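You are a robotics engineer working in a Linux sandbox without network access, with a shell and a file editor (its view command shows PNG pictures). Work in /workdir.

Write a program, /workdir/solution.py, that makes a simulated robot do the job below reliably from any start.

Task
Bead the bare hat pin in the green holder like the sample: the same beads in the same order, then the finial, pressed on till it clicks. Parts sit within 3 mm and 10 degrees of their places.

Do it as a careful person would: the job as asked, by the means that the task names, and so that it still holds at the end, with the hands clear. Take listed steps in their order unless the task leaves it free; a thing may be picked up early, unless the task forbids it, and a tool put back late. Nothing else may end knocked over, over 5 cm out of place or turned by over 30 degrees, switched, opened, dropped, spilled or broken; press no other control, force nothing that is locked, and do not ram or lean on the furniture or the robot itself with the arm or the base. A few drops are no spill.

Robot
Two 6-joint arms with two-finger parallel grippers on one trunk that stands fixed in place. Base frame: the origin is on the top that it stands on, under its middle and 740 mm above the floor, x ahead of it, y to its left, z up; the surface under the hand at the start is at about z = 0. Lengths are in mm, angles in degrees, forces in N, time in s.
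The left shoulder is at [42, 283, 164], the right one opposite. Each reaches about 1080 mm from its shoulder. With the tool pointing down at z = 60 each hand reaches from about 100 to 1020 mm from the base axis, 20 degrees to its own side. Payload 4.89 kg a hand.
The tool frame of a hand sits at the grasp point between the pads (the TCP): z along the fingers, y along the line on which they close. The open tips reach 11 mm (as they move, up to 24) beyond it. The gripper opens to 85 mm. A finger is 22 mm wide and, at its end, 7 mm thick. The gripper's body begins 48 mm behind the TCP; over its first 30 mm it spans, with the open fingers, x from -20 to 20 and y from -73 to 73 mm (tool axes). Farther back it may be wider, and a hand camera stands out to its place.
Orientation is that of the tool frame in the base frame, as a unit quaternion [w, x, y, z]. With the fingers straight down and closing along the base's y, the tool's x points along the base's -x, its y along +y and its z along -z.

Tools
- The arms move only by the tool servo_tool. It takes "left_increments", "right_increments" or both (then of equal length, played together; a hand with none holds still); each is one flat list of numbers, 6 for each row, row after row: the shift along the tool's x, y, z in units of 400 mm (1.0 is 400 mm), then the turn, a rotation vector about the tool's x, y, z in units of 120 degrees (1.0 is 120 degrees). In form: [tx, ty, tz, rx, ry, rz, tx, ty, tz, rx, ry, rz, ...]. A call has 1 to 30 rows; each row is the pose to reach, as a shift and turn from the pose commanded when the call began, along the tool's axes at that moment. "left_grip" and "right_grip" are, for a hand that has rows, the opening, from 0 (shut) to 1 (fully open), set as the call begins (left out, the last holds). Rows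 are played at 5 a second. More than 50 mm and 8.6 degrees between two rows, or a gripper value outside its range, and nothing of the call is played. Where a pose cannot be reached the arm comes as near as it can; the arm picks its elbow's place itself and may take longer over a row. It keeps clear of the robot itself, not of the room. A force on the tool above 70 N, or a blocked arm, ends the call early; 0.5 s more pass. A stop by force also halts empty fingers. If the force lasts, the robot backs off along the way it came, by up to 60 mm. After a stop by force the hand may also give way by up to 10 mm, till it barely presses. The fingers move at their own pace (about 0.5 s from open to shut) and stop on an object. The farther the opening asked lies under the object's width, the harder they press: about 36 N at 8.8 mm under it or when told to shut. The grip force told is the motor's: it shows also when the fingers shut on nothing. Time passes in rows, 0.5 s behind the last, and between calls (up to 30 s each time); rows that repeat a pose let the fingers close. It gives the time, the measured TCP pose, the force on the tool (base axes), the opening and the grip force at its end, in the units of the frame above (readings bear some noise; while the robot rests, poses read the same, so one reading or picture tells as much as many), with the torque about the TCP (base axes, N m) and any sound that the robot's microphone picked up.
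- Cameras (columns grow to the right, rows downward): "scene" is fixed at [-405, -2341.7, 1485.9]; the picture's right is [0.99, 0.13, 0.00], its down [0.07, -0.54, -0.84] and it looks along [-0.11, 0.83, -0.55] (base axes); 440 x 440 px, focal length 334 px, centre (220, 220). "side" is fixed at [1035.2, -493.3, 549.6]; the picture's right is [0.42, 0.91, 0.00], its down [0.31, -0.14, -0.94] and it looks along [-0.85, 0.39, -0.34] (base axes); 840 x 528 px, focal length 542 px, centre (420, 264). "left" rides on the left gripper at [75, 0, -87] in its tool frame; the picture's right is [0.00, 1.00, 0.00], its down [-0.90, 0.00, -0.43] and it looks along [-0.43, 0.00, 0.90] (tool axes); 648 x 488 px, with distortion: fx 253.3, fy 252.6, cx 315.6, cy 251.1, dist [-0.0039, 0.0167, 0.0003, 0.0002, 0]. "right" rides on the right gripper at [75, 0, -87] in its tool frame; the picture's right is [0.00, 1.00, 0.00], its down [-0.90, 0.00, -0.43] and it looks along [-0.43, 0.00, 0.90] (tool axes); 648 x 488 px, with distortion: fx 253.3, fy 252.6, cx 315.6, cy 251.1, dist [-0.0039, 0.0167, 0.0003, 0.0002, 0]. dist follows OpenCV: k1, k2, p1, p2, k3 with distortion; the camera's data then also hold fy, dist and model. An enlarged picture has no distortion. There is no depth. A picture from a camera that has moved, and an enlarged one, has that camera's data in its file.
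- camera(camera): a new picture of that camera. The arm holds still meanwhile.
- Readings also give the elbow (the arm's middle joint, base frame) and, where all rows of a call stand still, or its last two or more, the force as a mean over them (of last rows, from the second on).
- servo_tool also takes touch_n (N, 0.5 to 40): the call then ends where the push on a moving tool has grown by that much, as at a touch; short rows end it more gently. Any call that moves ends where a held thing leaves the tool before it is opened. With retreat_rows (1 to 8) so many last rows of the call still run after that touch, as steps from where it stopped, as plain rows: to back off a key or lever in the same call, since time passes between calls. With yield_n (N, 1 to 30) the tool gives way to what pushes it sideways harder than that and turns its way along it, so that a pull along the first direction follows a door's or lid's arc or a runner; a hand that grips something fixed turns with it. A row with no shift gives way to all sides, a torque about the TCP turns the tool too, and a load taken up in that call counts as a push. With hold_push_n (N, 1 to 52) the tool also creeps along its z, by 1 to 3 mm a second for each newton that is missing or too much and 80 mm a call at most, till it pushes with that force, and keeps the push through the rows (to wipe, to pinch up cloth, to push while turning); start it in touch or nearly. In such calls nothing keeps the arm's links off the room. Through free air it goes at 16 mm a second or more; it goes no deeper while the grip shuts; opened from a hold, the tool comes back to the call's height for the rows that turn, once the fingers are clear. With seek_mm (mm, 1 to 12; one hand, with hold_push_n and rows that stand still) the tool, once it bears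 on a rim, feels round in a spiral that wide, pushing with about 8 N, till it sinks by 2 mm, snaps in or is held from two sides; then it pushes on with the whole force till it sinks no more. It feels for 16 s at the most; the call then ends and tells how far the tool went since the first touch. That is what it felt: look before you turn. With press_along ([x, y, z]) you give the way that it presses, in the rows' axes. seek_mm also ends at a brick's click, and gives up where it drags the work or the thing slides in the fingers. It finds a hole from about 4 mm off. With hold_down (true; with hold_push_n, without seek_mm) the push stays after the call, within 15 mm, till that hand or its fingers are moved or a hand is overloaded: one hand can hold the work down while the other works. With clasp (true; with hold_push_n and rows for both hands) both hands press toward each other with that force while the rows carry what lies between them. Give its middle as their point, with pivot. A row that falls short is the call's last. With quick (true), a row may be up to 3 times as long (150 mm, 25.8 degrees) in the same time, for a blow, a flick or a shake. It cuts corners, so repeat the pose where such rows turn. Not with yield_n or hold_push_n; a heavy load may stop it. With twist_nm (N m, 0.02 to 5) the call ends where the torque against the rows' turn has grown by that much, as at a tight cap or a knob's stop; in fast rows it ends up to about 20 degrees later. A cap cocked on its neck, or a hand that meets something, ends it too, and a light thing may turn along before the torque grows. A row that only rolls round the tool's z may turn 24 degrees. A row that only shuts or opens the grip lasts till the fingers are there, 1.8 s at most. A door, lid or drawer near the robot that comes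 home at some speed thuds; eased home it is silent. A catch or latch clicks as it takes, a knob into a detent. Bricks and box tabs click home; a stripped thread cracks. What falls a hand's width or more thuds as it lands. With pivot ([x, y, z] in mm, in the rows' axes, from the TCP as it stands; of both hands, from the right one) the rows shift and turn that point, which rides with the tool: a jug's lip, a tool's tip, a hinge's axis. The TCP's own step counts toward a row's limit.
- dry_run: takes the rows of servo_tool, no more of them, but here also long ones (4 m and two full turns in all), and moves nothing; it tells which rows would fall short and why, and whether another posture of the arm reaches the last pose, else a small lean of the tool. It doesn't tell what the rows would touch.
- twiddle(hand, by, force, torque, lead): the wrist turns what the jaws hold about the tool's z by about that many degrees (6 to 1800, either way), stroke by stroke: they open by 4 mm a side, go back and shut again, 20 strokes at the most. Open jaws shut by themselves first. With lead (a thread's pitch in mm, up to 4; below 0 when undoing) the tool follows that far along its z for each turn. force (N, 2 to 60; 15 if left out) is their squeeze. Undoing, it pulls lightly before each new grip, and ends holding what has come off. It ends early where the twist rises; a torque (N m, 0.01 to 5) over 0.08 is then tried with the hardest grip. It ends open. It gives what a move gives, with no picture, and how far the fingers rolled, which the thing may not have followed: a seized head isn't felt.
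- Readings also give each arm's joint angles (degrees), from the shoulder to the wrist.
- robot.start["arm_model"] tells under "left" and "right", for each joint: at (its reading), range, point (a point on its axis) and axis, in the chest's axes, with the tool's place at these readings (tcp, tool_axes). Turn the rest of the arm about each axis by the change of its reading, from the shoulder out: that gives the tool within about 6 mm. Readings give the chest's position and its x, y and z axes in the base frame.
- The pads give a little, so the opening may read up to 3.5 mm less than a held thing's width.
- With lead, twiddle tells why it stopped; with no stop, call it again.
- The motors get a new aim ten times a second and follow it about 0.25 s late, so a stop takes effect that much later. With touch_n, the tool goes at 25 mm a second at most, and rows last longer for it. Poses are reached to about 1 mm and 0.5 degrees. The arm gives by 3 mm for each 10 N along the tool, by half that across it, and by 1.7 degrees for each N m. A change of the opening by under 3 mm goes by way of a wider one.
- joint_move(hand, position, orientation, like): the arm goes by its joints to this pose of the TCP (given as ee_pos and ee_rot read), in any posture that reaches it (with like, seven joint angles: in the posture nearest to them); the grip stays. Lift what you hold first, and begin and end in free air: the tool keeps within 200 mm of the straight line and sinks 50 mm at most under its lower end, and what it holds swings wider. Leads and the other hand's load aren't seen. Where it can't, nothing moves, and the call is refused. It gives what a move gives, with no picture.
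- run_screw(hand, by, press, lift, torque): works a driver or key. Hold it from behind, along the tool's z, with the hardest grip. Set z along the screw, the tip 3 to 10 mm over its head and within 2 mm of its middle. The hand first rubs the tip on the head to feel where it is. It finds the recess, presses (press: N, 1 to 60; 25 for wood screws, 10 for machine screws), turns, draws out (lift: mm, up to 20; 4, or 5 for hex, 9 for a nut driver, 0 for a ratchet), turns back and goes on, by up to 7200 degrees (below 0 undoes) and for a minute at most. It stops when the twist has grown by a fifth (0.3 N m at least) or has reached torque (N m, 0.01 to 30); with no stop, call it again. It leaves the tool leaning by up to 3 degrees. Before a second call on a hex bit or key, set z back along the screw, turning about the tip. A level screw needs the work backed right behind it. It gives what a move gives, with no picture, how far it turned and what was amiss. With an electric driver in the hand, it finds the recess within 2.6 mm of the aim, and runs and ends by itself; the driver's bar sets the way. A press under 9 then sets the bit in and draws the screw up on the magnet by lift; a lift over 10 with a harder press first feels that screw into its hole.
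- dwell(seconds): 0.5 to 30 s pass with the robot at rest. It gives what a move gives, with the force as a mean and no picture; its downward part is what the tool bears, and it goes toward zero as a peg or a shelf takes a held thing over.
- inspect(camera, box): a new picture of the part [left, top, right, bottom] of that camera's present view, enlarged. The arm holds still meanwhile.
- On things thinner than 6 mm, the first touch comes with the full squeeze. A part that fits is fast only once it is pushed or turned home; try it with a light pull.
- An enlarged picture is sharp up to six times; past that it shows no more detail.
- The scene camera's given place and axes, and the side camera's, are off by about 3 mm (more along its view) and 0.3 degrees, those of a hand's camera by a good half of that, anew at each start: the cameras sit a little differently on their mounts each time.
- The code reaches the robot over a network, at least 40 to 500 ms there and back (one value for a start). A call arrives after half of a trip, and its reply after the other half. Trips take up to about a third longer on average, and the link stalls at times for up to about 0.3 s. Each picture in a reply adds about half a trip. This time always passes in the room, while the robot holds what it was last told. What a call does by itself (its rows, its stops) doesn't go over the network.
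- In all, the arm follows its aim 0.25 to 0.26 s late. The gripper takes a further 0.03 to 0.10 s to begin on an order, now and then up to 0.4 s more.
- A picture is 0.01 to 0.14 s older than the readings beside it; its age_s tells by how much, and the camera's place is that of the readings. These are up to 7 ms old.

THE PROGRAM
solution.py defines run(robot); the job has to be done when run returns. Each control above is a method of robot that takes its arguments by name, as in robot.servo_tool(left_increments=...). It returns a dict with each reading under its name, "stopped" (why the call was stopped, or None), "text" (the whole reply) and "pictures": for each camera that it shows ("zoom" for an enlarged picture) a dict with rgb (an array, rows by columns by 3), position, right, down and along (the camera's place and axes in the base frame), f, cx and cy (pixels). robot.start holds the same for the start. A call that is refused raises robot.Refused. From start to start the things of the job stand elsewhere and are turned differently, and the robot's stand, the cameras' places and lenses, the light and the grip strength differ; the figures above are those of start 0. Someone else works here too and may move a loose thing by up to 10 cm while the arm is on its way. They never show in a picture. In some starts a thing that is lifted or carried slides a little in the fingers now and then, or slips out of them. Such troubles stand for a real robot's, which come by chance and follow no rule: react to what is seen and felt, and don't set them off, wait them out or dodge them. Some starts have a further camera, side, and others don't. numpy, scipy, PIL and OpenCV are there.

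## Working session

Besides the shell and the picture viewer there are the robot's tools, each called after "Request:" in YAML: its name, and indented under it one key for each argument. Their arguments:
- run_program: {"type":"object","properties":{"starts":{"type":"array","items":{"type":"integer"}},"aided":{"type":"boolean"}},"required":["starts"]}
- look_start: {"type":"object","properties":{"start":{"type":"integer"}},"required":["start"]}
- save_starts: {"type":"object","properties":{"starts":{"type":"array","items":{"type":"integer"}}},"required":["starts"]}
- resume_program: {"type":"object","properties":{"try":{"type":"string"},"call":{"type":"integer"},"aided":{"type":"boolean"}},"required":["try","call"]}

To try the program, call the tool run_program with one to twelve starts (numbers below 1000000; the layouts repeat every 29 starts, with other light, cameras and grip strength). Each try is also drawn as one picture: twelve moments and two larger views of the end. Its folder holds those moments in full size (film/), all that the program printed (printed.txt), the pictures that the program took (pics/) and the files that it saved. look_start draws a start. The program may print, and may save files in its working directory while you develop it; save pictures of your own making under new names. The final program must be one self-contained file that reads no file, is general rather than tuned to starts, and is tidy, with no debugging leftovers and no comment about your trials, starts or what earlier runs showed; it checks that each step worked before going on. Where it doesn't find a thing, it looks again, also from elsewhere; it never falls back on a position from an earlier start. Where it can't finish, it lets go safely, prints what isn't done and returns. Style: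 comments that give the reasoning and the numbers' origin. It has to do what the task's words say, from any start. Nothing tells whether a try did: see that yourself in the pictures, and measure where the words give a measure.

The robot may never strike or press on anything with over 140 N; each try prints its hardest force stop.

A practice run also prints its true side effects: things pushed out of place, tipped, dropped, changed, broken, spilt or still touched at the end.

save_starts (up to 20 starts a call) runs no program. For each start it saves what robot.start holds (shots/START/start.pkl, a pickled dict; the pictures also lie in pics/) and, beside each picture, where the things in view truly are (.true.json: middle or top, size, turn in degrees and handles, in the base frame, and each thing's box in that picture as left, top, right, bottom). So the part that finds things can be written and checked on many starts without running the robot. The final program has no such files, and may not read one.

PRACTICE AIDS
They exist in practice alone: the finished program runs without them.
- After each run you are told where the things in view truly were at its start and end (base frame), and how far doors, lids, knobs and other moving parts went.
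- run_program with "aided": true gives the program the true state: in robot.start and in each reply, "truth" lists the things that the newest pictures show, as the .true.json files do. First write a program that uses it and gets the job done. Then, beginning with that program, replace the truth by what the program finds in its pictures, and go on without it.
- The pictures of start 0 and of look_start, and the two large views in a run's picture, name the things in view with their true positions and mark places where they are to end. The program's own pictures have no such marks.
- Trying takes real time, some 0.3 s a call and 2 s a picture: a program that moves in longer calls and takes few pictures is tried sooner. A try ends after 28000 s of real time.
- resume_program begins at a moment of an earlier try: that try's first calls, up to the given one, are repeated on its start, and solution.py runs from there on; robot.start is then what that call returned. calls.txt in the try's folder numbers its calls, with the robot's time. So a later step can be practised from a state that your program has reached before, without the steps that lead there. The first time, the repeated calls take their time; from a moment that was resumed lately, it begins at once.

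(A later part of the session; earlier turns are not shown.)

```bash
cd /workdir; cat dev/p6_job.py
```

```text
# ---------------------------------------------------------------------------------------------
# The job
# ---------------------------------------------------------------------------------------------

# The idle arm stands folded up and faces back, which turns its shoulder away from the workplace.
PARKED = np.array([-160.0, 0, 35, 35, 90, 0])


class Job:
    def __init__(self, robot):
        self.arms = [Arm(robot, 'right'), Arm(robot, 'left')]
        self.room = Room(self.arms)
        self.order = None       # the sample's beads, from the bottom up
        self.leads = []         # parts that pictures from afar suggest, each with its score
        self.rejected = []      # leads that a closer look did not bear out
        self.load = None
        self.failed = []        # grasps that did not work

    # -- Moving and looking ---------------------------------------------------------------------

    def other(self, arm):
        return self.arms[arm is self.arms[0]]

    def solids(self, arm=None):
        """What the working arm has to keep clear of, or another arm once it is the working one."""
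        other = self.other(arm or self.arm)
        return self.room.solids() + other.solids(PARKED if other is self.arm else other.q)

    def travel(self, p, R):
        ball = np.r_[self.load.middle, self.load.kind.radius] if self.load else None
        return self.arm.travel(p, R, self.solids(), ball)

    def park(self):
        (p,), (R,) = self.arm.chain.forward(PARKED)
        if np.linalg.norm(self.arm.p - p) > 5 and not self.travel(p, R):
            raise Trouble(f'the {self.arm.side} arm has no free way to stand back')

    def use(self, arm):
        """Make this the working arm."""
        if arm is not self.arm:
            self.park()
            self.arm = arm
            self.room.tip = self.room.tip if arm.tip is None else arm.tip
        if arm.tip is None and self.room.tip is not None:      # its camera is yet to be set up
            self.overview()
            self.calibrate()

    def viewpoints(self, arm, point, directions, distances, hiders):
        """Poses of an arm that show a point from one of these directions, the handiest first."""
        grid = list(itertools.product(np.reshape(directions, (-1, 3)), distances))
        eyes = point + np.array([direction * distance for direction, distance in grid])
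        eyes = eyes[in_sight(eyes, point, hiders + self.other(arm).solids(PARKED))]
        R = np.concatenate([tool_axes(np.arange(-180.0, 180, 20), lean) for lean in (-25.0, 0.0, 20.0, 40.0)])
        d = np.einsum('ei,rij->erj', point - eyes, R @ CAMERA_AXES)
        # In the upper middle of the picture, which the fingers leave free.
        e, r = np.nonzero((np.abs(d[..., 0]) < 0.45 * d[..., 2]) & (d[..., 1] > -0.6 * d[..., 2]) & (d[..., 1] < 0))
        p, R = eyes[e] - R[r] @ CAMERA_AT, R[r]
        q = arm.chain.inverse(p, R)
        cost = np.abs(q - arm.q).max(1) + 0.5 * np.linalg.norm(eyes[e] - point, axis=1)
        order, solids = np.argsort(cost)[:np.isfinite(cost).sum()], self.solids(arm)
        for first in range(0, len(order), 100):
            k = order[first:first + 100]
            yield from ((p[i], R[i]) for i in k[arm.gaps(q[k], arm.width, solids) > 20])

    def view(self, point, radius, directions, distances, hiders=None):
        """A picture of what lies about a point, from one of these directions; None if there is none."""
        hiders = self.room.tall() if hiders is None else hiders
        for p, R in itertools.islice(self.viewpoints(self.arm, point, directions, distances, hiders), 0, 12, 3):
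            if self.travel(p, R):
                return self.arm.look(point, radius)
        return None

    # -- Getting to know the bench --------------------------------------------------------------

    def overview(self, shift=0.0):
        """Eight pictures of the workplace, from four stations well above the sample's card."""
        views, R = [], tool_axes(0.0)
        mirror = 1 if self.arm.side == 'right' else -1
        for x, y, ahead, across in ((450, -190, 0, (-320, 30)), (165, -190, -20, (-320, 30)),
                                    (165, 70, -20, (220, -180)), (450, 70, 0, (220, -180))):
            eye = np.array([x + shift, mirror * y + shift, 440.0])
            if self.travel(eye - R @ CAMERA_AT, R):
                views += [self.arm.look(np.array([x + ahead, mirror * v, 0.0]), 200) for v in across]
        if not views:
            raise Trouble(f'the {self.arm.side} arm cannot get above the bench')
        self.arm.balance(views)
        return views

    def find_sample(self, views):
        """The sample's foot, once a further picture from high up shows the card on it."""
        for foot in find_slabs(views, *FOOT)[:3]:
            for side in (90, 270):
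                directions = heading(foot.yaw + side + np.array([0.0, -25, 25]), 25)
                view = self.view(foot.centre + 100 * UP, 140, directions, (380, 440), [])
                sample = view and with_card(foot, view)
                if sample:
                    return sample, view
        return None, None

    def survey(self):
        """Find the holder, the sample, the boards and the loose parts."""
        room, views = self.room, []
        for arm, shift in itertools.product(self.arms, (0.0, 60.0)):
            self.arm = self.other(arm)
            self.use(arm)
            views = self.overview(shift) + (views if shift else [])
            plates = find_slabs(views, *PLATE)
            room.foot, view = self.find_sample(views) if plates else (None, None)
            if room.foot:
                break
        else:
            raise Trouble('the green holder and the sample were not both found')
        room.plate, room.boards = plates[0], find_slabs(views, *BOARD)
        room.tip = np.r_[room.plate.centre[:2], TIP]
        self.calibrate()
        views = [view.remounted(self.arm.mount) for view in views + [view]]
        room.plate, *room.boards = (fit_slab(slab, views) for slab in [room.plate] + room.boards)
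        room.foot = with_card(room.foot, views[-1]) or room.foot
        self.take_stock(views[:-1], BEADS + [FINIAL])

    def calibrate(self):
        """A camera sits up to 4 mm from where the robot says, and a hole has 0.7 mm to spare. So
        look at the pin's tip from all sides, and solve for both the tip and the camera's seat."""
        arm, room, sights = self.arm, self.room, []
        # Yaw and lean of the hand, the tip's place in the picture (as tangents) and its distance.
        stations = ((100, 0, 0, 0, 165), (50, 35, 0, -0.6, 130), (20, 10, 0, -0.1, 300), (0, 0, 0, 0, 165),
                    (-30, 0, 0.55, -0.2, 150), (-70, 10, -0.55, -0.3, 150), (-110, 0, 0, 0, 165), (-150, 20, 0, -0.3, 165))
        for extra in (0, 25):
            for yaw, lean, right, down, distance in stations:
                R = tool_axes(yaw + extra + np.array([0.0, -15, 15, -30, 30, -50, 50]), float(lean))
                p = room.tip - R @ (CAMERA_AT + CAMERA_AXES @ unit([right, down, 1]) * (distance + extra))
                free = (arm.pose_gaps(p, R, arm.width, self.solids()) > 18) & in_sight(p + R @ CAMERA_AT, room.tip, room.sample())
                if free.any() and self.travel(p[free][0], R[free][0]):
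                    view = arm.look(room.tip, 20)
                    seen, share = find_tip(view, room.tip, 10.0)
                    note('   tip', yaw, seen - room.tip, round(share, 2))  #DBG
                    if share > 0.55:
                        sights.append((view, view.project(seen)))
            x, agreeing = fit_sights(sights, room.tip)
            if agreeing >= 6:
                arm.mount, arm.tip = x[:6], room.tip + x[6:]
                room.tip = arm.tip
                return
        raise Trouble(f"the {arm.side} camera could not make out the pin's tip")

    def take_stock(self, views, kinds):
        """Note where parts of these kinds seem to lie. Where two kinds claim one place, the
        better score stands in the room, but the other is still worth a closer look."""
        room, claims = self.room, []
        for kind in kinds:
            beads = [part for part in room.parts if part.kind.bead and part.measured]
            beads += [part for score, part in claims if score > 0.45]
            found = spot(kind, views, room, [] if kind.bead else beads)
            claims += [(score, part) for score, part in found[:5] if score > 0.1]
            note('   spot', kind.name, [(round(float(s), 2), p.centre.round().tolist()) for s, p in found[:3]])  #DBG
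        claims.sort(key=lambda claim: -claim[0])
        for k, (score, part) in enumerate(claims):
            outbid = any(other.kind.bead and np.linalg.norm(part.centre - other.centre) < 11 for _, other in claims[:k])
            part.score = score / 2 if outbid else score
            if not outbid and score > (0.4 if part.kind.bead else 0.33) and room.part_at(part.centre) is None:
                room.put(part)
            self.leads = [part] + [old for old in self.leads if not part.repeats(old)]

    def read_sample(self):
        """The sample's beads from the bottom up, as two pictures from different sides agree."""
        foot, readings = self.room.foot, []
        for side, slant in ((-20, 58), (20, 58), (0, 45), (-45, 55), (45, 55), (0, 68), (-30, 45), (30, 45)):
            directions = heading(foot.yaw - 90 + side + np.array([0, -8, 8]), slant)
            view = self.view(np.r_[foot.centre[:2], 140], 65, directions, (190, 240, 290, 340), self.room.pin() + MAST)
            if view is None:
                continue
            beads, score = beads_on_pin(view, foot.centre)
            note('sample', [kind.name for kind in beads], round(score, 2))  #DBG
            # A true reading scores 0.5 to 0.7 and fills the pin up to the finial. One that falls
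            # short in either needs two more pictures.
            sure = score > 0.45 and STOPPER + sum(kind.height for kind in beads) > FINIAL_SEAT - 10
            readings += [beads] * (2 if sure else 1)
            if beads and readings.count(beads) >= 4:
                return beads
        raise Trouble("the sample's beads could not be read")

    # -- Finding a part -------------------------------------------------------------------------

    def come_back_to(self, part):
        """Make a part that is known to lie here the first lead of its kind."""
        self.room.put(part)
        self.leads.append(part)
        self.rejected = [lead for lead in self.rejected if not part.repeats(lead)]

    def measure(self, lead):
        """Close pictures of a place from several sides. Notes the part there and returns it, or
        None if it is not of the lead's kind."""
        kind, guess, views, part = lead.kind, lead.centre, [], None
        directions = np.vstack([heading(np.arange(0.0, 360, 20), slant) for slant in (12, 32, 45, 58)])
        # A part of the right kind shows 0.5 to 0.9 of its edges, a lookalike up to 0.45. The fewer
        # the pictures, the easier they are to fit; one alone tells no distance.
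        for needed, hopeless in ((1.0, 0.38), (0.62, 0.42), (0.54, 0.44), (0.5, 0.46), (0.48, 1.0)):
            # From straight above, the finial mirrors the bench and has hardly an outline.
            fresh = directions[directions[:, 2] < (0.9 if kind is FINIAL or not views else 1)]
            apart = np.min([angle(fresh, view.position - guess) for view in views] + [np.full(len(fresh), 90)], 0)
            view = next(filter(None, (self.view(guess, 28, fresh[apart > least], (180, 230, 290, 360))
                                      for least in (55, 35, 18) if (apart > least).any())), None)
            if view is None:
                break
            views.append(view)
            fitted, edges, rim, colour = locate(kind, guess, views, 10.0)
            note('   measure', kind.name, len(views), fitted.centre, round(angle(fitted.R[:, 2], UP)), np.round([edges, rim, colour], 2))  #DBG
            if edges > needed and colour > 0.33 and (rim > 0.5 or not kind.bead):
                part = fitted
            if part or edges < hopeless or colour < 0.15:
                break
        if part is None:
            self.rejected.append(lead)
            # Where the colour was right, something does lie there. What passes for the finial is a shadow.
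            if lead in self.room.parts and views and (colour < 0.15 or not kind.bead):
                self.room.parts.remove(lead)
            return None
        if abs(part.R[2, 2] if kind.bead else max(part.R[2, 2], 0)) > 0.99:     # under 8 degrees: it stands on its end
            part.R = turn(UP, math.degrees(math.atan2(part.R[1, 0], part.R[0, 0])))
        self.room.put(part)
        return part

    def handiest_arm(self, lead):
        """The arm with the best grasp for a part standing there; changing arms counts against it."""
        centre = np.r_[lead.centre[:2], self.room.ground(lead.centre) + lead.kind.height / 2]
        standing = Part(lead.kind, centre, np.eye(3))

        def cost(arm):
            solids = [solid for solid in self.solids(arm) if not isinstance(solid, Part)]
            grasp = next(plan_grasps(arm, standing, solids, False), None)
            return (grasp.cost if grasp else 9) + (0 if arm is self.arm else 1.5)

        return min(self.arms, key=cost)

    def search(self, near, round_):
        """New pictures: first about the place where a part was last seen, then of the whole
        workplace, with each arm, and at last at a slant, to see under and behind things."""
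        if round_ > 1:
            self.use(self.other(self.arm))
        if round_ == 0:
            middle = np.r_[np.clip(near[:2], WORKPLACE.low[:2], WORKPLACE.high[:2]), 0]
            views = [self.view(middle, 170, heading(azimuth + np.arange(-60.0, 61, 30), 25), (380, 440), [])
                     for azimuth in (180, 300, 60)]
        elif round_ < 3:
            views = self.overview(25.0 * round_)
        else:
            directions = heading(120 * round_ + np.arange(-60.0, 61, 30), 30)
            views = [self.view(np.array([x, y * way, 0.0]), 170, directions, (380, 440), [])
                     for x, way in ((70, 1), (290, -1), (510, 1)) for y in (-330, -110, 110, 330)]
        return [view for view in views if view]

    def find(self, kind, near):
        """A part of this kind, measured. near is where one was last seen, if it has gone astray."""
        for round_ in range(7):
            # Faint leads, and those that came to nothing before, get their turn in later rounds.
            leads = [lead for lead in self.leads if lead.kind is kind and lead.score > (0.1 if round_ > 1 else 0.25)
                     and sum(map(lead.repeats, self.rejected)) <= round_ // 3]
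            for lead in sorted(leads, key=lambda lead: -lead.score)[:4]:
                self.leads.remove(lead)
                if not lead.measured:
                    self.use(self.handiest_arm(lead))
                part = self.measure(lead)
                if part:
                    return part
                near = lead.centre if near is None else near
            if round_ < 6 and (round_ or near is not None):
                self.take_stock(self.search(near, round_), BEADS if kind.bead else BEADS + [FINIAL])
        raise Missing(f'no {kind.name} was found')

    # -- Handling a part ------------------------------------------------------------------------

    def grasps(self, arm, part, to_thread):
        solids = [solid for solid in self.solids(arm) if solid is not part]
        for grasp in plan_grasps(arm, part, solids, to_thread):
            if any(side == arm.side and np.linalg.norm(p - grasp.p) < 15 and np.linalg.norm(turn_between(R, grasp.R)) < 20
                   for side, p, R in self.failed):
                continue
            load = Load(part.kind, grasp.R.T @ (part.centre - grasp.p), grasp.R.T @ part.R, grasp)
            if not to_thread or plan_threading(arm, self.room, load, solids, np.arange(-180.0, 180, 45)):
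                yield grasp

    def holding(self):
        """The pads give by up to 3.5 mm; empty, the fingers would be 9 mm narrower than the part."""
        return self.load is not None and self.arm.width > self.load.grasp.width - 5

    def check_hold(self):
        if not self.holding():
            kind, self.load = self.load.kind, None
            raise Trouble(f'the {kind.name} slipped out of the fingers')

    def let_go(self, part, back, opening):
        """Leave a part where it is and draw the hand back."""
        self.arm.grip(opening)
        self.load = None
        self.come_back_to(part)
        self.arm.move(back, step=10)

    def pick(self, part, to_thread):
        """Take a measured part. False if the working arm has no way to."""
        arm, kind = self.arm, part.kind
        for grasp in itertools.islice(self.grasps(arm, part, to_thread), 6):
            back = grasp.p - APPROACH * grasp.R[:, 2]
            self.failed.append((arm.side, grasp.p, grasp.R))      # till it has worked
            arm.grip(grasp.opening)
            if self.travel(back, grasp.R) and arm.reaches([(grasp.p, grasp.R)]):
                break
        else:
            return False
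        note('grasp', arm.side, kind.name, round(grasp.cost, 2), 'z', grasp.R[:, 2], 'y', grasp.R[:, 1], 'at', grasp.R.T @ (part.centre - grasp.p), round(grasp.opening, 1))  #DBG
        # One more look, from this very posture: the part may have been moved meanwhile.
        patch = aimed(arm.look(part.centre, 20), part.centre, kind.radius + 6, 6.0)
        shift = np.r_[refine(lambda x: [(kind.shape, part.centre + [*x, 0], part.R, patch)], (2, 2), (2, 1.4, 1, 0.6, 0.4)), 0]
        seen = Part(kind, part.centre + shift, part.R, measured=True)
        note('   confirm', shift, np.round(seen.edge_shares(patch, 0.35)[:2], 2), round(seen.colour_share(patch), 2))  #DBG
        if seen.edge_shares(patch, 0.35)[0] < 0.42 or seen.colour_share(patch) < 0.25:
            self.room.clear(part.centre)
            raise Trouble(f'the {kind.name} is no longer where it was')
        p = grasp.p + shift
        if not arm.feel(p, 4.0):
            if np.linalg.norm(arm.p - p) > 2.0:
                arm.move(back, step=10)
                raise Trouble(f'the hand met something on its way to the {kind.name}')
            arm.move(arm.aim[0] + 0.8 * UP)     # a fingertip is on the bench: free it to close
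        arm.grip(grasp.width - 9)
        note('   gripped', arm.width, arm.p - p, arm.force)  #DBG
        if abs(arm.width - grasp.width + 1) > 3:
            self.let_go(part, back, grasp.opening)
            raise Trouble(f'the fingers did not close on the {kind.name} as they should')
        # The pads have pushed it to the middle between them.
        self.load = Load(kind, arm.R.T @ (seen.centre - arm.p) * [1, 0, 1], arm.R.T @ part.R, grasp)
        self.room.clear(part.centre)
        self.failed.pop()
        arm.feel(arm.aim[0] + LIFT * UP, 10.0)
        # A bead that is wedged on a peg takes the board along, by 1.5 N. Let go, it can settle.
        if self.room.ground(part.centre) and arm.bears() > 0.6:
            arm.feel(p, 4.0)
            self.let_go(part, back, grasp.opening)
            raise Trouble(f'the {kind.name} is stuck on its board')
        arm.move(back + LIFT * UP, step=15)
        self.check_hold()
        return True

    def put_down(self):
        """Set the held part down as it lay, on the nearest spot with room all round."""
        arm, load = self.arm, self.load
        kind, grasp = load.kind, load.grasp
        spots = GRID[::10, ::10].reshape(-1, 3)
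        spots = spots[(spots[:, 0] > 150) & (spots[:, 0] < 560) & (np.abs(spots[:, 1]) < 300)]
        spots = spots[clearance(spots[:, None] + 10 * UP, 0, self.solids(), 50) > 45]
        spots = spots[np.argsort(np.linalg.norm(spots - arm.p, axis=1))[:40]]
        height = 0.3 - (kind.corners @ (grasp.R @ load.attitude)[2]).min()
        for place, yaw in itertools.product(spots + height * UP, (0.0, -45.0, 45.0, -90.0, 90.0)):
            R = turn(UP, yaw) @ grasp.R
            p = place - R @ load.middle
            way = [p + up * UP for up in (4, 15, APPROACH)]
            if arm.pose_gaps(way, R, grasp.opening, self.solids()).min() > 1 and self.travel(way[-1], R):
                self.check_hold()
                arm.feel(p - 3.0 * UP, 3.0)
                note('   put down', place, arm.p - p)  #DBG
                return self.let_go(Part(kind, place, R @ load.attitude), way[-1], grasp.opening)
        raise Trouble(f'there is no free place for the {kind.name}')

    def fetch(self, part):
        """Take a part so that it can be threaded. True if that is done; where the part lies too
        close to something, move it or its neighbour to a free place first, and return False."""
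        room = self.room
        for other in [other for other in room.parts if np.linalg.norm(other.centre - part.centre) < 40]:
            if not other.measured:
                self.measure(other)
        movable = [other for other in room.parts if other.measured and other.kind in self.order + [FINIAL]
                   and 0 < np.linalg.norm(other.centre - part.centre) < 40]
        for thing, to_thread in [(part, True), (part, False)] + [(other, False) for other in movable]:
            for arm in (self.arm, self.other(self.arm)):
                if next(self.grasps(arm, thing, to_thread), None) is None:
                    continue
                if arm is not self.arm:     # the two arms' readings differ by a millimetre or two
                    self.use(arm)
                    self.come_back_to(part)
                    return False
                if self.pick(thing, to_thread):
                    if thing is not part:
                        self.come_back_to(part)
                    if not to_thread:
                        self.put_down()
                    return to_thread
        raise Trouble(f'neither hand can get at the {part.kind.name}')

    def line_up(self):
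        """Bring the held part near the pin, and see in one picture where both it and the tip are.
        Returns the tool's pose with the hole right on the tip, and how far down it may go."""
        arm, room, load = self.arm, self.room, self.load
        kind = load.kind
        for _ in range(4):
            for R, lowest in plan_threading(arm, room, load, self.solids())[:6]:
                p = standoff(arm, room, load, R, self.solids())
                if p is not None and self.travel(p, R):
                    break
            else:
                raise Trouble(f'the {kind.name} cannot be brought over the pin as it is held')
            self.check_hold()
            view = arm.look((room.tip + p + R @ load.middle) / 2, 26)
            part, edges = in_fingers(Part(kind, arm.p + arm.R @ load.middle, arm.R @ load.attitude), arm.R[:, 1], view)
            seen, share = find_tip(view, room.tip, 3.0)
            tip = view.at_height(view.project(seen), room.tip[2]) if share > 0.6 else room.tip
            before = load.middle  #DBG
            if edges > 0.35:
                # It may have slid, most likely downward. Across the line of sight the picture is
                # good to 0.15 mm; along it only the part's size speaks, to 3.5 mm.
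                load.doubt = load.doubt + np.diag([0.5, 0.2, 0.5]) ** 2 + np.outer(1.5 * R[2], 1.5 * R[2])
                rows = upright_to(unit(view.position - part.centre)).T @ arm.R
                load.correct(rows, rows @ (arm.R.T @ (part.centre - arm.p) - load.middle), (0.15, 0.15, 3.5))
                load.attitude = arm.R.T @ part.R
            note('   in hand', load.middle - before, 'free', arm.R.T @ (part.centre - arm.p) - before, 'tilt', round(angle(R @ load.hole(), UP), 1), 'edges', round(edges, 2), 'tip', tip - room.tip, round(share, 2), 'lowest', lowest)  #DBG
            if edges > 0.35 and angle(R @ load.hole(), UP) < 3.5:      # more uses up the play of a 20 mm hole
                return tip - R @ load.middle + kind.height / 2 * (R @ load.hole()), R, TIP + kind.height / 2 - lowest
        raise Trouble(f'the {kind.name} is not clearly seen in the fingers')

    def lower(self, p, way):
        """From above p, where the held part meets the tip, down the pin. True if it went on."""
        arm = self.arm
        entered = arm.feel(p + 7 * UP, 4.0) and arm.feel(p - 5 * UP, 4.0, 1.5)
        if self.load.kind.bead:
            if entered:
                arm.feel(p - way * UP, 4.0)
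            return p[2] - arm.p[2] > 8      # from there on it slides down by itself
        # The finial clicks under 10 N. The arm gives 3 mm for each 10 N, so aim that much lower.
        for force in (10.0, 20.0):
            if not arm.clicked and p[2] - arm.p[2] > 3:
                arm.feel(p - (way + 2 + 0.3 * force) * UP, force, 1.0)
        return arm.clicked

    def thread(self):
        """Put the held part on the pin and let go; the finial is pressed on first."""
        arm, load = self.arm, self.load
        arm.clicked = False
        # The tip finds a hole from 1.6 mm off (the finial's from 1.2). After three misses, feel
        # about: first toward and away from the camera, which it judges least well.
        for aside in [(0, 0)] * 3 + [(1.2, 0), (-1.2, 0), (0, 1.2), (0, -1.2), (2.4, 0), (-2.4, 0)]:
            p, R, way = self.line_up()
            across = unit(R[:, 1] * [1, 1, 0])
            p = p + aside[0] * np.cross(across, UP) + aside[1] * across
            done = self.lower(p, way)
            note('   lowered', done, arm.p - p, 'of', way, arm.force, arm.width)  #DBG
            if done:
                break
            if p[2] - arm.p[2] < 3.5:       # where the tip stopped it tells how high it sits in the fingers
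                load.correct(R[2:], p[2:] - arm.p[2:], [0.8])
            self.rise(max(p[2], arm.p[2]) + 8)
            self.check_hold()
        else:
            raise Trouble(f'the {load.kind.name} did not go onto the pin')
        arm.grip(load.kind.width + 10)
        self.load = None
        self.rise(p[2] + (20 if load.kind.bead else 45))

    def rise(self, z):
        if self.arm.move(np.r_[self.arm.aim[0][:2], z], step=12):
            raise Trouble('the hand could not rise from the pin')

    def is_on(self, kind):
        """Whether a look (or up to three) shows such a part in its place on the pin."""
        room = self.room
        base = room.on_pin(room.stack_top() if kind.bead else FINIAL_SEAT + 1.5)     # or loose, a little higher
        centre, directions = base + kind.height / 2 * UP, np.arange(0.0, 360, 20)
        for slant in (40, 55, 65):
            view = self.view(centre, 30, heading(directions, slant), (200, 250, 300), room.sample() + MAST)
            if view is None:
                continue
            if bead_on_pin(view, base)[0] is kind if kind.bead else finial_at(view, centre):
                return True
            directions = directions[angle(heading(directions), (view.position - centre) * [1, 1, 0]) > 35]
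        return False

    def press_home(self):
        """Press a finial that sits loose on the pin with the flat end of one shut finger."""
        arm, point = self.arm, self.room.on_pin(FINIAL_SEAT + FINIAL.height)
        arm.grip(0)
        for R in tool_axes(np.arange(0.0, 360, 45)):
            p = point + fingertip(0) * UP + 3.5 * R[:, 1]
            if arm.pose_gaps(p + 8 * UP, R, 0, self.solids())[0] > 3 and self.travel(p + 25 * UP, R):
                arm.feel(p - 5 * UP, 15.0, 1.5)
                self.rise(p[2] + 40)
                break
        if not arm.clicked:
            raise Trouble('the finial sits on the pin, but no click was heard')

    def add(self, kind):
        """One part onto the pin, with new tries after a mishap."""
        near, trouble = None, 'it kept getting away'
        for _ in range(10):
            at_pin = False
            try:
                part = self.find(kind, near)
                near = part.centre
                if self.fetch(part):
                    near, at_pin = (part.centre + self.room.tip) / 2, True
                    self.thread()
            except Missing:
                raise
            except Trouble as error:
                trouble = error
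                note('TROUBLE', error)  #DBG
            if self.holding():
                self.put_down()
            elif at_pin and self.is_on(kind):
                self.load = None
                self.room.stack.append(kind)
                if kind is FINIAL and not self.arm.clicked:
                    self.press_home()
                return
            self.load = None
        raise Trouble(f'the {kind.name} is not on the pin after ten tries ({trouble})')

    def do(self):
        self.survey()
        self.order = self.read_sample()
        for kind in self.order + [FINIAL]:
            self.add(kind)

    def finish(self):
        """Leave nothing in the hand, and stand back."""
        if self.holding():
            self.put_down()
        if self.travel(np.array([330, -60, 480]) - TOOL_DOWN @ CAMERA_AT, TOOL_DOWN): self.arm.enlarge([0, 0, 648, 488])  #DBG
        self.park()


def run(robot):
    job = Job(robot)
    for step in (job.do, job.finish):
        try:
            step()
        except (Trouble, robot.Refused) as trouble:
            done = ', '.join(kind.name for kind in job.room.stack) or 'nothing'
            print(f'Not done: {trouble}. On the pin: {done}.')
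    note('END', [kind.name for kind in job.room.stack])  #DBG
```

```bash
cd /workdir; cat dev/p0_head.py dev/p1_arm.py
```

```text
"""Bead the bare hat pin like the sample, then press the finial on.

Lengths are in mm, angles in degrees, forces in N; places are in the base frame.
"""
import collections
import itertools
import math

import cv2
import numpy as np
from scipy import ndimage
from scipy.optimize import least_squares
from scipy.spatial import ConvexHull
from scipy.spatial.transform import Rotation

UP = np.array([0.0, 0.0, 1.0])
TOOL_DOWN = np.diag([-1.0, 1.0, -1.0])


class Trouble(Exception):
    """A step did not work out; the message says which."""


class Missing(Trouble):
    """A part was not found anywhere, so that trying again is of no use."""


def unit(v):
    v = np.asarray(v, float)
    return v / np.maximum(np.linalg.norm(v, axis=-1, keepdims=True), 1e-12)


def turn(axis, degrees):
    """Rotation matrix (or a stack of them, for an array of angles)."""
    return Rotation.from_rotvec(np.radians(degrees)[..., None] * unit(axis)).as_matrix()


def angle(a, b):
    return np.degrees(np.arccos(np.clip(np.sum(unit(a) * unit(b), -1), -1, 1)))


def turn_between(Ra, Rb):
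    return np.degrees(Rotation.from_matrix(Ra.T @ Rb).as_rotvec())


def heading(azimuth, tilt=90.0):
    """Unit vector that leans from the vertical by tilt toward the azimuth."""
    a, t = np.broadcast_arrays(np.radians(azimuth), np.radians(tilt))
    return np.stack([np.sin(t) * np.cos(a), np.sin(t) * np.sin(a), np.cos(t)], -1)


def upright_to(axis):
    """The least rotation that takes the vertical to this axis."""
    side = np.cross(UP, axis)
    return turn(side if np.linalg.norm(side) > 1e-6 else [1, 0, 0], angle(UP, axis))


def tool_axes(yaw, lean=0.0):
    """Fingers down, then leaned toward the yaw; a positive lean puts the camera underneath."""
    return turn(UP, yaw) @ turn([0, -1, 0], lean) @ TOOL_DOWN


def weigh_in(doubt, rows, miss, spreads):
    """One Kalman step. For an estimate with this covariance, found to miss by so much along the
    rows (give or take the spreads): its correction, and the covariance that remains."""
    gain = doubt @ rows.T @ np.linalg.inv(rows @ doubt @ rows.T + np.diag(np.square(spreads)))
    return gain @ miss, doubt - gain @ rows @ doubt


def moved_pose(centre, R, x):
    """A pose shifted by x[:3] (mm) and turned by x[3:6] (degrees), along the base's axes."""
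    return centre + x[:3], Rotation.from_rotvec(np.radians(x[3:6])).as_matrix() @ R

# ---------------------------------------------------------------------------------------------
# The robot's shape and the room it moves in
# ---------------------------------------------------------------------------------------------

def fingertip(opening):
    """How far the tips reach past the TCP: they swing on 57 mm links, 11 mm open, 24 mm shut."""
    return 24.3 - 57.15 + math.sqrt(57.15 ** 2 - (opening / 2 - 5) ** 2)


def hand_balls(opening):
    """Balls (x, y, z, radius) in the tool frame that cover the hand, as measured in pictures
    of it. The fingers are true to size; the rest has about 5 mm of margin."""
    tip, y = fingertip(opening), opening / 2
    half = [(x, y + dy, tip - 0.2, 0.2) for x in (-10.8, 0, 10.8) for dy in (0.2, 6.8)]
    half += [(x, y + 3.5, tip - d, 3.5) for x in (-7.5, -2.5, 2.5, 7.5) for d in (3.5, 9, 16, 24)]
    half += [(x, y + 8.5, tip - d, 6) for x in (-4.5, 4.5) for d in (13, 22, 32)]
    half += [(x, y + dy, tip - 46, 13) for x in (-5, 5) for dy in (10, 21)]
    half += [(x, (y + 22 + 58) / 2, (tip - 46 - 72) / 2, 15) for x in (-6, 6)]
    half += [(0, 58, -74, 20), (0, 55, -92, 20), (0, 30, -72, 25), (0, 10, -72, 25), (0, 22, -95, 27)]
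    half += [(-41, 10, z, 18) for z in (-95, -115)]                      # box opposite the camera
    half += [(85, 7, -101, 23), (58, 0, -113, 15)]                       # camera and its bracket
    half = np.array(half, float)
    wrist = [(0, 0, z, 48) for z in (-135, -165, -195, -230, -260, -285)]
    return np.vstack([half, half * [1, -1, 1, 1], wrist])


class Box:
    """An upright box, turned by yaw."""

    def __init__(self, centre, yaw, size):
        self.centre, self.yaw, self.R = np.asarray(centre, float), yaw, turn(UP, yaw)
        self.half = np.asarray(size, float) / 2
        reach = np.abs(self.R) @ self.half
        self.low, self.high = self.centre - reach, self.centre + reach

    def distance(self, points):
        d = np.abs((points - self.centre) @ self.R) - self.half
        return np.linalg.norm(np.maximum(d, 0), axis=-1) + np.minimum(d.max(-1), 0)


class Rod:
    """All points within a radius of a line piece (a ball, if its ends are the same)."""

    def __init__(self, a, b, radius):
        self.a, self.along, self.radius = np.asarray(a, float), np.subtract(b, a), radius
        self.low, self.high = np.minimum(a, b) - radius, np.maximum(a, b) + radius

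    def distance(self, points):
        d = points - self.a
        t = np.clip(d @ self.along / max(self.along @ self.along, 1e-9), 0, 1)
        return np.linalg.norm(d - t[..., None] * self.along, axis=-1) - self.radius


class Drum:
    """An upright cylinder that stands on the table."""

    def __init__(self, xy, radius, height):
        self.xy, self.radius, self.height = np.asarray(xy[:2], float), radius, height
        self.low, self.high = np.r_[self.xy - radius, 0], np.r_[self.xy + radius, height]

    def distance(self, points):
        d = np.stack([np.linalg.norm(points[..., :2] - self.xy, axis=-1) - self.radius,
                      points[..., 2] - self.height], -1)
        return np.linalg.norm(np.maximum(d, 0), axis=-1) + np.minimum(d.max(-1), 0)


# The robot's own mast between the arms: foot, block, bracket and pole, measured in pictures.
MAST = [Drum((0, 0), 53, 42), Box((3, 0, 65), 0, (100, 72, 50)), Box((-18, 0, 100), 0, (198, 58, 22)),
        Rod((-11, 0, 110), (-130, 0, 800), 24), Rod((-130, 0, 800), (-100, 0, 1100), 60)]


def clearance(centres, radii, solids, cap=40.0):
    """Least gap (up to cap) between each set of balls [set, ball, xyz] and the solids."""
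    radii = np.broadcast_to(radii, centres.shape[:2]).ravel()
    points = centres.reshape(-1, 3)
    gap = np.full(len(points), cap)
    x, y, z = np.ascontiguousarray(points.T)
    pad = radii + cap
    for solid in solids:
        near = np.flatnonzero(z < solid.high[2] + pad)
        for k, v in ((1, y), (0, x)):
            near = near[(v[near] > solid.low[k] - pad[near]) & (v[near] < solid.high[k] + pad[near])]
        gap[near] = np.minimum(gap[near], solid.distance(points[near]) - radii[near])
    return gap.reshape(centres.shape[:2]).min(1)


def in_sight(eyes, point, solids, margin=10.0):
    """Whether each eye sees all that lies within the margin of a point."""
    ways = np.reshape(eyes, (-1, 3)) - point
    steps = np.minimum(np.arange(14, 400, 8.0), np.linalg.norm(ways, axis=1, keepdims=True))
    return clearance(point + steps[..., None] * unit(ways)[:, None], 0, solids, margin + 1) > margin


class Chain:
    """Closed-form kinematics of one arm, elbow up. The left arm is the right one mirrored."""

    def __init__(self, start, side):
        model = start['arm_model'][side]
        point, axis, tcp = (np.array(model[k]) for k in ('point', 'axis', 'tcp'))
        self.flip = np.array([1.0, -1.0 if side == 'left' else 1.0, 1.0])
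        self.base = (point[0] + start['chest position']) * self.flip
        self.upper = np.linalg.norm(np.cross(point[3] - point[1], axis[1]))
        self.fore = np.linalg.norm(np.cross(point[4] - point[3], axis[1]))
        self.offset = abs((point[5] - point[0]) @ axis[1])
        self.wrist = abs((point[6] - point[5]) @ axis[5])
        self.hand = abs((tcp - point[5]) @ axis[6])
        # The third joint of the model is a dummy. Stay 6 degrees inside the ranges, and 20 from
        # the wrist's singular postures at 0 and 180.
        self.limits = np.delete(np.array(model['range']), 2, 0) + [6, -6]
        self.limits[4] = (20, 160)

    def _frames(self, q):
        t, a, b, c, d, e = np.radians(q).T[..., None]
        out = np.hstack([np.cos(t), np.sin(t), 0 * t])
        across = np.cross(UP, out)
        elbow = self.base + self.upper * (np.sin(a) * out + np.cos(a) * UP)
        wrist = elbow + self.fore * (np.sin(a + b) * out + np.cos(a + b) * UP)
        n = np.cos(c - a - b) * out + np.sin(c - a - b) * UP
        z = np.cos(d) * across + np.sin(d) * np.cross(across, n)
        x = -np.cos(e) * n - np.sin(e) * np.cross(z, n)
        p = wrist + self.offset * across + self.wrist * n + self.hand * z
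        return p, np.stack([x, np.cross(z, x), z], -1), across, elbow, wrist, n

    def forward(self, q):
        p, R = self._frames(np.atleast_2d(q))[:2]
        return p * self.flip, R * np.outer(self.flip, self.flip)

    def inverse(self, p, R):
        """Joint angles for each pose, NaN where it is out of reach."""
        R = np.reshape(R, (-1, 3, 3)) * np.outer(self.flip, self.flip)
        x, z = R[..., 0], R[..., 2]
        w = np.reshape(p, (-1, 3)) * self.flip - self.hand * z - self.base
        with np.errstate(invalid='ignore', divide='ignore'):
            t = np.arctan2(w[:, 1], w[:, 0]) - np.arcsin(self.offset / np.hypot(w[:, 0], w[:, 1]))
            out = np.stack([np.cos(t), np.sin(t), 0 * t], -1)
            across = np.cross(UP, out)
            n = unit(np.cross(z, across))
            w = w - self.wrist * n
            r, h = (w * out).sum(1), w[:, 2]
            b = np.arccos((r * r + h * h - self.upper ** 2 - self.fore ** 2) / (2 * self.upper * self.fore))
            a = np.arctan2(r, h) - np.arctan2(self.fore * np.sin(b), self.upper + self.fore * np.cos(b))
            c = a + b + np.arctan2(n[:, 2], (n * out).sum(1))
            d = np.arccos(np.clip((z * across).sum(1), -1, 1))
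            e = np.arctan2(-(np.cross(z, n) * x).sum(1), -(n * x).sum(1))
            q = np.degrees(np.stack([t, a, b, c, d, e], -1))
            q[~((q >= self.limits[:, 0]) & (q <= self.limits[:, 1])).all(1)] = np.nan
        return q

    def links(self, q):
        """(from, to, radius) of the shoulder, upper arm, elbow, forearm and two wrist housings."""
        _, _, across, elbow, wrist, n = self._frames(np.atleast_2d(q))
        base, side = self.base + 0 * elbow, self.offset * across
        pieces = [(base, base + 1.15 * side, 68), (base + side, elbow + side, 56),
                  (elbow, elbow + 1.15 * side, 66), (elbow, wrist, 48),
                  (wrist - 0.15 * side, wrist + side, 48),
                  (wrist + side - 20 * n, wrist + side + self.wrist * n, 48)]
        return [(a * self.flip, b * self.flip, radius) for a, b, radius in pieces]


# ---------------------------------------------------------------------------------------------
# Pictures
# ---------------------------------------------------------------------------------------------

# The hand camera in the tool frame, from the robot's data: its place, and right, down, along.
CAMERA_AT = np.array([75.0, 0.0, -87.0])
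CAMERA_AXES = turn([0, -1, 0], 25.47) @ turn(UP, 90.0)


class View:
    """A picture and the pinhole camera that took it. Pixel centres are at whole numbers."""

    def __init__(self, position, axes, f, cx, cy, rgb=None):
        self.position, self.axes, self.f, self.rgb = position, axes, f, rgb
        self.middle, self.blobs = np.array([cx, cy], float), None

    def project(self, points):
        d = (points - self.position) @ self.axes
        return self.middle + self.f * d[..., :2] / np.maximum(d[..., 2:], 1e-3)

    def scale(self, point):
        """Pixels per mm at that point."""
        return self.f / ((point - self.position) @ self.axes[:, 2])

    def ray(self, pixels):
        d = (np.asarray(pixels, float) - self.middle) / self.f
        return unit(np.concatenate([d, np.ones_like(d[..., :1])], -1) @ self.axes.T)

    def at_height(self, pixels, z):
        d = self.ray(pixels)
        return self.position + d * (z - self.position[2]) / d[..., 2:]

    def inside(self, pixels, border=0):
        h, w = self.rgb.shape[:2]
        return ((pixels >= border) & (pixels <= (w - 1 - border, h - 1 - border))).all(-1)

    def remounted(self, x):
        """With the camera shifted by x[:3] (mm) and turned by x[3:] (degrees) in its own axes."""
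        axes = self.axes @ Rotation.from_rotvec(np.radians(x[3:6])).as_matrix() if len(x) > 3 else self.axes
        return View(self.position + self.axes @ x[:3], axes, self.f, *self.middle, self.rgb)


# ---------------------------------------------------------------------------------------------
# One arm: its readings, its moves and its camera
# ---------------------------------------------------------------------------------------------

class Arm:
    ROW_MM, ROW_DEGREES, ROWS = 40.0, 8.0, 28    # under a call's 50 mm, 8.6 degrees and 30 rows
    SCATTER = np.array([0.7] * 3 + [0.2] * 3)    # of where a move ends, in mm and degrees

    def __init__(self, robot, side):
        self.robot, self.side = robot, side
        self.chain = Chain(robot.start, side)
        self.foot = Drum(self.chain.base * self.chain.flip, 80, 110)
        self.lens = robot.start['pictures'][side]
        self.mount = np.zeros(6)      # how the camera sits, against the robot's data: see View.remounted
        self.gain = np.ones(3)        # takes the colour cast out of its pictures
        self.tip = None               # where this arm's readings put the pin's tip
        self.clicked = False
        self.read(robot.start)
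        self.reset_aim()

    def read(self, reply):
        side = self.side
        w, x, y, z = reply[side + '_ee_rot']
        self.p, self.R = np.array(reply[side + '_ee_pos']), Rotation.from_quat([x, y, z, w]).as_matrix()
        self.q = np.delete(reply[side + '_joint angles'], 2)
        self.width, self.force = reply[side + '_grip_width'], np.array(reply[side + '_force'])
        self.clicked |= any(word in str(reply.get('heard')) for word in ('snap', 'click'))
        return reply

    def reset_aim(self):
        """Rows count from the commanded pose, which is not told: keep an estimate of it."""
        self.aim, self.doubt = (self.p, self.R), np.diag(self.SCATTER ** 2)

    def follow_aim(self, p, R):
        """The arm comes to rest a little off its aim, anew at each move, so chasing one reading
        would do harm: average them. An error in the aim's turn grows with the way gone."""
        carried = np.eye(6)
        carried[:3, 3:] = np.radians(np.cross(np.eye(3), p - self.aim[0])).T
        doubt = carried @ self.doubt @ carried.T + np.diag(0.03 * self.SCATTER) ** 2
        step, self.doubt = weigh_in(doubt, np.eye(6), np.r_[self.p - p, R @ turn_between(R, self.R)], self.SCATTER)
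        self.aim = moved_pose(p, R, step)

    def solids(self, q):
        """This arm in a posture, for the other one to keep clear of."""
        (p,), (R,) = self.chain.forward(q)
        z = R[:, 2]
        return ([Rod(a[0], b[0], radius) for a, b, radius in self.chain.links(q)]
                + [self.foot, Rod(p - 280 * z, p - 50 * z, 60), Rod(p - 80 * z, p - 75 * z, 110)])

    def gaps(self, q, opening, solids, load=None, pose=None):
        """Least gap to the table, the solids and the arm's own trunk at each posture; below 0
        where they meet or the posture is NaN. load is a held ball (x, y, z, radius)."""
        q = np.atleast_2d(q)
        gap = np.full(len(q), -99.0)
        good = ~np.isnan(q).any(1)
        if not good.any():
            return gap
        p, R = self.chain.forward(q[good]) if pose is None else (pose[0][good], pose[1][good])
        balls = hand_balls(opening) if load is None else np.vstack([hand_balls(opening), load])
        hand = p[:, None] + balls[:, :3] @ R.transpose(0, 2, 1)
        links = self.chain.links(q[good])
        steps = [np.linspace(0, 1, n)[:, None] for n in (3, 9, 3, 10, 4, 4)]
        limbs = [a[:, None] + t * (b - a)[:, None] for (a, b, _), t in zip(links, steps)]
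        centres = np.concatenate([hand] + limbs[1:], 1)
        radii = np.concatenate([balls[:, 3]] + [[r] * len(t) for (_, _, r), t in zip(links[1:], steps[1:])])
        least = np.minimum(clearance(centres, radii, solids), (centres[..., 2] - radii).min(1))
        # The hand and the wrist against the arm's own foot, shoulder and upper arm.
        far = np.concatenate([hand[:, ::3], hand[:, -6:]] + limbs[4:], 1)
        far_radii = np.r_[balls[::3, 3], balls[-6:, 3], radii[-8:]]
        least = np.minimum(least, clearance(far, far_radii, [self.foot]))
        for a, b, radius in links[:2]:
            d, along = far - a[:, None], (b - a)[:, None]
            t = np.clip((d * along).sum(-1) / (along * along).sum(-1), 0, 1)
            least = np.minimum(least, (np.linalg.norm(d - t[..., None] * along, axis=-1) - far_radii).min(1) - radius)
        gap[good] = least
        return gap

    def pose_gaps(self, p, R, opening, solids, load=None):
        p, R = np.reshape(p, (-1, 3)), np.reshape(R, (-1, 3, 3))
        R = np.broadcast_to(R, (len(p), 3, 3))
        return self.gaps(self.chain.inverse(p, R), opening, solids, load, (p, R))

    def rows(self, poses):
        p0, R0 = self.aim
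        rows = [np.r_[R0.T @ (p - p0) / 400, turn_between(R0, R) / 120] for p, R in poses]
        return {self.side + '_increments': np.concatenate(rows).tolist()}

    def play(self, poses, **options):
        """Follow these poses. Returns why the arm did not get to the last one, or None."""
        for first in range(0, len(poses), self.ROWS):
            part = poses[first:first + self.ROWS]
            p, R = part[-1]
            reply = self.read(self.robot.servo_tool(**self.rows(part), **options))
            note('      play', self.side, len(part), 'miss', self.p - p, R @ turn_between(R, self.R), 'force', self.force, reply['stopped'] or '', 'SHORT' if 'short' in reply['text'] else '', reply.get('heard') or '')  #DBG
            if reply['stopped'] or np.linalg.norm(self.p - p) > 12 or np.linalg.norm(turn_between(R, self.R)) > 3:
                self.reset_aim()
                return reply['stopped'] or 'it fell short'
            if np.linalg.norm(self.force) < 2 and np.linalg.norm(p - self.aim[0]) > 0:
                self.follow_aim(p, R)
            else:       # under a load the arm gives, and without a move the reading tells nothing new
                self.aim = (p, R)
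        return None

    def line(self, p, R=None, step=ROW_MM):
        p0, R0 = self.aim
        spin = np.zeros(3) if R is None else turn_between(R0, R)
        n = max(1, math.ceil(np.linalg.norm(p - p0) / step), math.ceil(np.linalg.norm(spin) / self.ROW_DEGREES))
        return [(p0 + (p - p0) * k / n, R0 @ Rotation.from_rotvec(np.radians(spin) * k / n).as_matrix())
                for k in range(1, n + 1)]

    def move(self, p, R=None, step=ROW_MM, **options):
        """Straight to a pose; the rows that repeat it let the arm come to rest."""
        poses = self.line(p, R, step)
        return self.play(poses + poses[-1:] * 2, **options)

    def feel(self, p, force, step=4.0):
        """Straight toward a place till the push grows by this force. True if it got there."""
        (p0, R0), doubt = self.aim, self.doubt
        stopped = self.move(p, step=step, touch_n=force)
        if stopped and 'line' in stopped:       # the robot's aim stays on the line after a touch
            self.aim, self.doubt = (p0 + unit(p - p0) * (unit(p - p0) @ (self.p - p0)), R0), doubt
        return not stopped

    def grip(self, opening):
        self.play([self.aim] * 4, **{self.side + '_grip': min(opening / 85.0, 1.0)})

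    def bears(self):
        """The weight on the tool. One reading is off by 0.5 N, the mean of ten by 0.16."""
        return -np.mean([self.robot.dwell(seconds=0.5)[self.side + '_force'][2] for _ in range(10)])

    def reaches(self, poses):
        """Whether the robot, which keeps its own distance from itself, would follow these poses."""
        return 'short' not in self.robot.dry_run(**self.rows(poses))['text']

    def sweep(self, postures, fine=1.0):
        """Postures along straight joint moves through the given ones, a row apart at most."""
        out = []
        for a, b in zip(postures, postures[1:]):
            p, R = self.chain.forward(np.linspace(a, b, 13))
            step = np.linalg.norm(np.diff(p, axis=0), axis=1).max() * 12
            spin = Rotation.from_matrix(R[:-1].transpose(0, 2, 1) @ R[1:]).magnitude().max() * 12
            n = math.ceil(max(step / self.ROW_MM, np.degrees(spin) / self.ROW_DEGREES, 0.5) * fine)
            out.append(np.linspace(a, b, n + 1)[1:])
        return np.vstack(out)

    def route(self, goal, solids, load, margin):
        """Postures from here to the goal posture that keep clear by the margin, or None: straight
        if that is free, else lifted at both ends, else by way of a third posture high up."""
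        ends = np.array([self.q, goal])
        p, R = self.chain.forward(ends)
        opening = self.width
        at_ends = self.gaps(ends, opening, solids, load)

        def free(postures):
            if np.isnan(postures).any():
                return False
            q = self.sweep(postures, 3.0)
            # An end may lie closer to something; the margin then builds up over 90 mm from there.
            off = np.linalg.norm(self.chain.forward(q)[0][:, None] - p, axis=-1)
            need = np.minimum((np.minimum(at_ends, margin) - 1.5 + margin * off / 90).min(1), margin)
            return (self.gaps(q, opening, solids, load) >= need).all()

        def raised(k, z, back):
            start = p[k] - back * R[k][:, 2]
            rise = [start + UP * h for h in np.linspace(0, max(z - start[2], 0), 4)]
            return self.chain.inverse(rise, np.tile(R[k], (4, 1, 1)))

        if free(ends):
            return ends
        for back, z in itertools.product((0, 50), (130, 240, 310, 400)):
            way = np.vstack([ends[:1], raised(0, z, back), raised(1, z, back)[::-1], ends[1:]])
            if free(way):
                return way
        outs = []
        for k in (0, 1):
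            lifts = (raised(k, z, back) for z in (400, 310, 240, 130) for back in (0, 50))
            outs.append(next((np.vstack([ends[k], way]) for way in lifts if free(np.vstack([ends[k], way]))),
                             ends[k:k + 1]))
        middle = (outs[0][-1] + outs[1][-1]) / 2
        for swing, shoulder, elbow in itertools.product((0, -25, -50, 25), (0, 20, -20), (80, 55)):
            via = [middle[0] + swing, shoulder, elbow, shoulder + elbow, 90, middle[5]]
            way = np.vstack([outs[0], via, outs[1][::-1]])
            if free(way):
                return way
        return None

    def travel(self, p, R, solids, load=None):
        """Go to a pose by a free way. False if there is none."""
        goal = self.chain.inverse(p, R)[0]
        # The arm lags by 0.25 s and so cuts corners, by up to 18 mm. Where room is short, go slowly.
        for slow in (1, 3):
            way = None if np.isnan(goal).any() else self.route(goal, solids, load, 18.0 / slow)
            if way is not None:
                break
        else:
            return False
        poses = []
        for a, b in zip(way, way[1:]):
            if np.abs(a - b).max() > 0.01:
                poses += list(zip(*self.chain.forward(self.sweep([a, b], slow))))
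        stopped = self.play([self.aim] + poses + [(p, R)] * 3)
        if stopped:
            raise Trouble(f'the {self.side} arm did not reach its pose ({stopped})')
        return True

    def camera_at(self, p, R):
        return View(p + R @ CAMERA_AT, R @ CAMERA_AXES, *(self.lens[k] for k in ('f', 'cx', 'cy'))).remounted(self.mount)

    def enlarge(self, box):
        """An enlarged picture (it has no distortion), with the camera's mount error taken out."""
        picture = self.robot.inspect(camera=self.side, box=[int(round(v)) for v in box])['pictures']['zoom']
        axes = Rotation.from_matrix(np.stack([picture[k] for k in ('right', 'down', 'along')], 1)).as_matrix()
        # The picture's own data tell the tool's pose at that moment, and to more places.
        self.R = axes @ CAMERA_AXES.T
        self.p = picture['position'] - self.R @ CAMERA_AT
        view = View(np.array(picture['position']), axes, picture['f'], picture['cx'] - 0.5, picture['cy'] - 0.5,
                    np.uint8(np.minimum(picture['rgb'] * self.gain, 255)))
        keep(self, view)  #DBG
        return view.remounted(self.mount)

    def balance(self, views):
        """Take the colour cast out of these pictures of the whole bench, and out of all that
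        follow. The palest 3 % of the bench are its grey boards."""
        pixels = np.vstack([cv2.blur(view.rgb, (7, 7))[::3, ::3].reshape(-1, 3) for view in views])
        pixels = pixels[pixels.max(1) < 245]        # glare is clipped, and tells nothing
        grey = np.median(pixels[pixels.min(1) >= np.percentile(pixels.min(1), 97)], 0)
        self.gain = self.gain * grey.mean() / grey
        for view in views:
            view.rgb = np.uint8(np.minimum(view.rgb * (grey.mean() / grey), 255))

    def look(self, point, radius):
        """An enlarged picture of what lies within the radius of a point."""
        camera = self.camera_at(self.p, self.R)
        size = np.array(self.lens['rgb'].shape[1::-1], float)
        half = size / 2 * np.clip(2 * radius * camera.scale(point) / size[1], 1 / 6, 0.98)   # sharp up to 6 times
        middle = np.clip(camera.project(point), half, size - half)
        return self.enlarge(np.r_[middle - half, middle + half])
```

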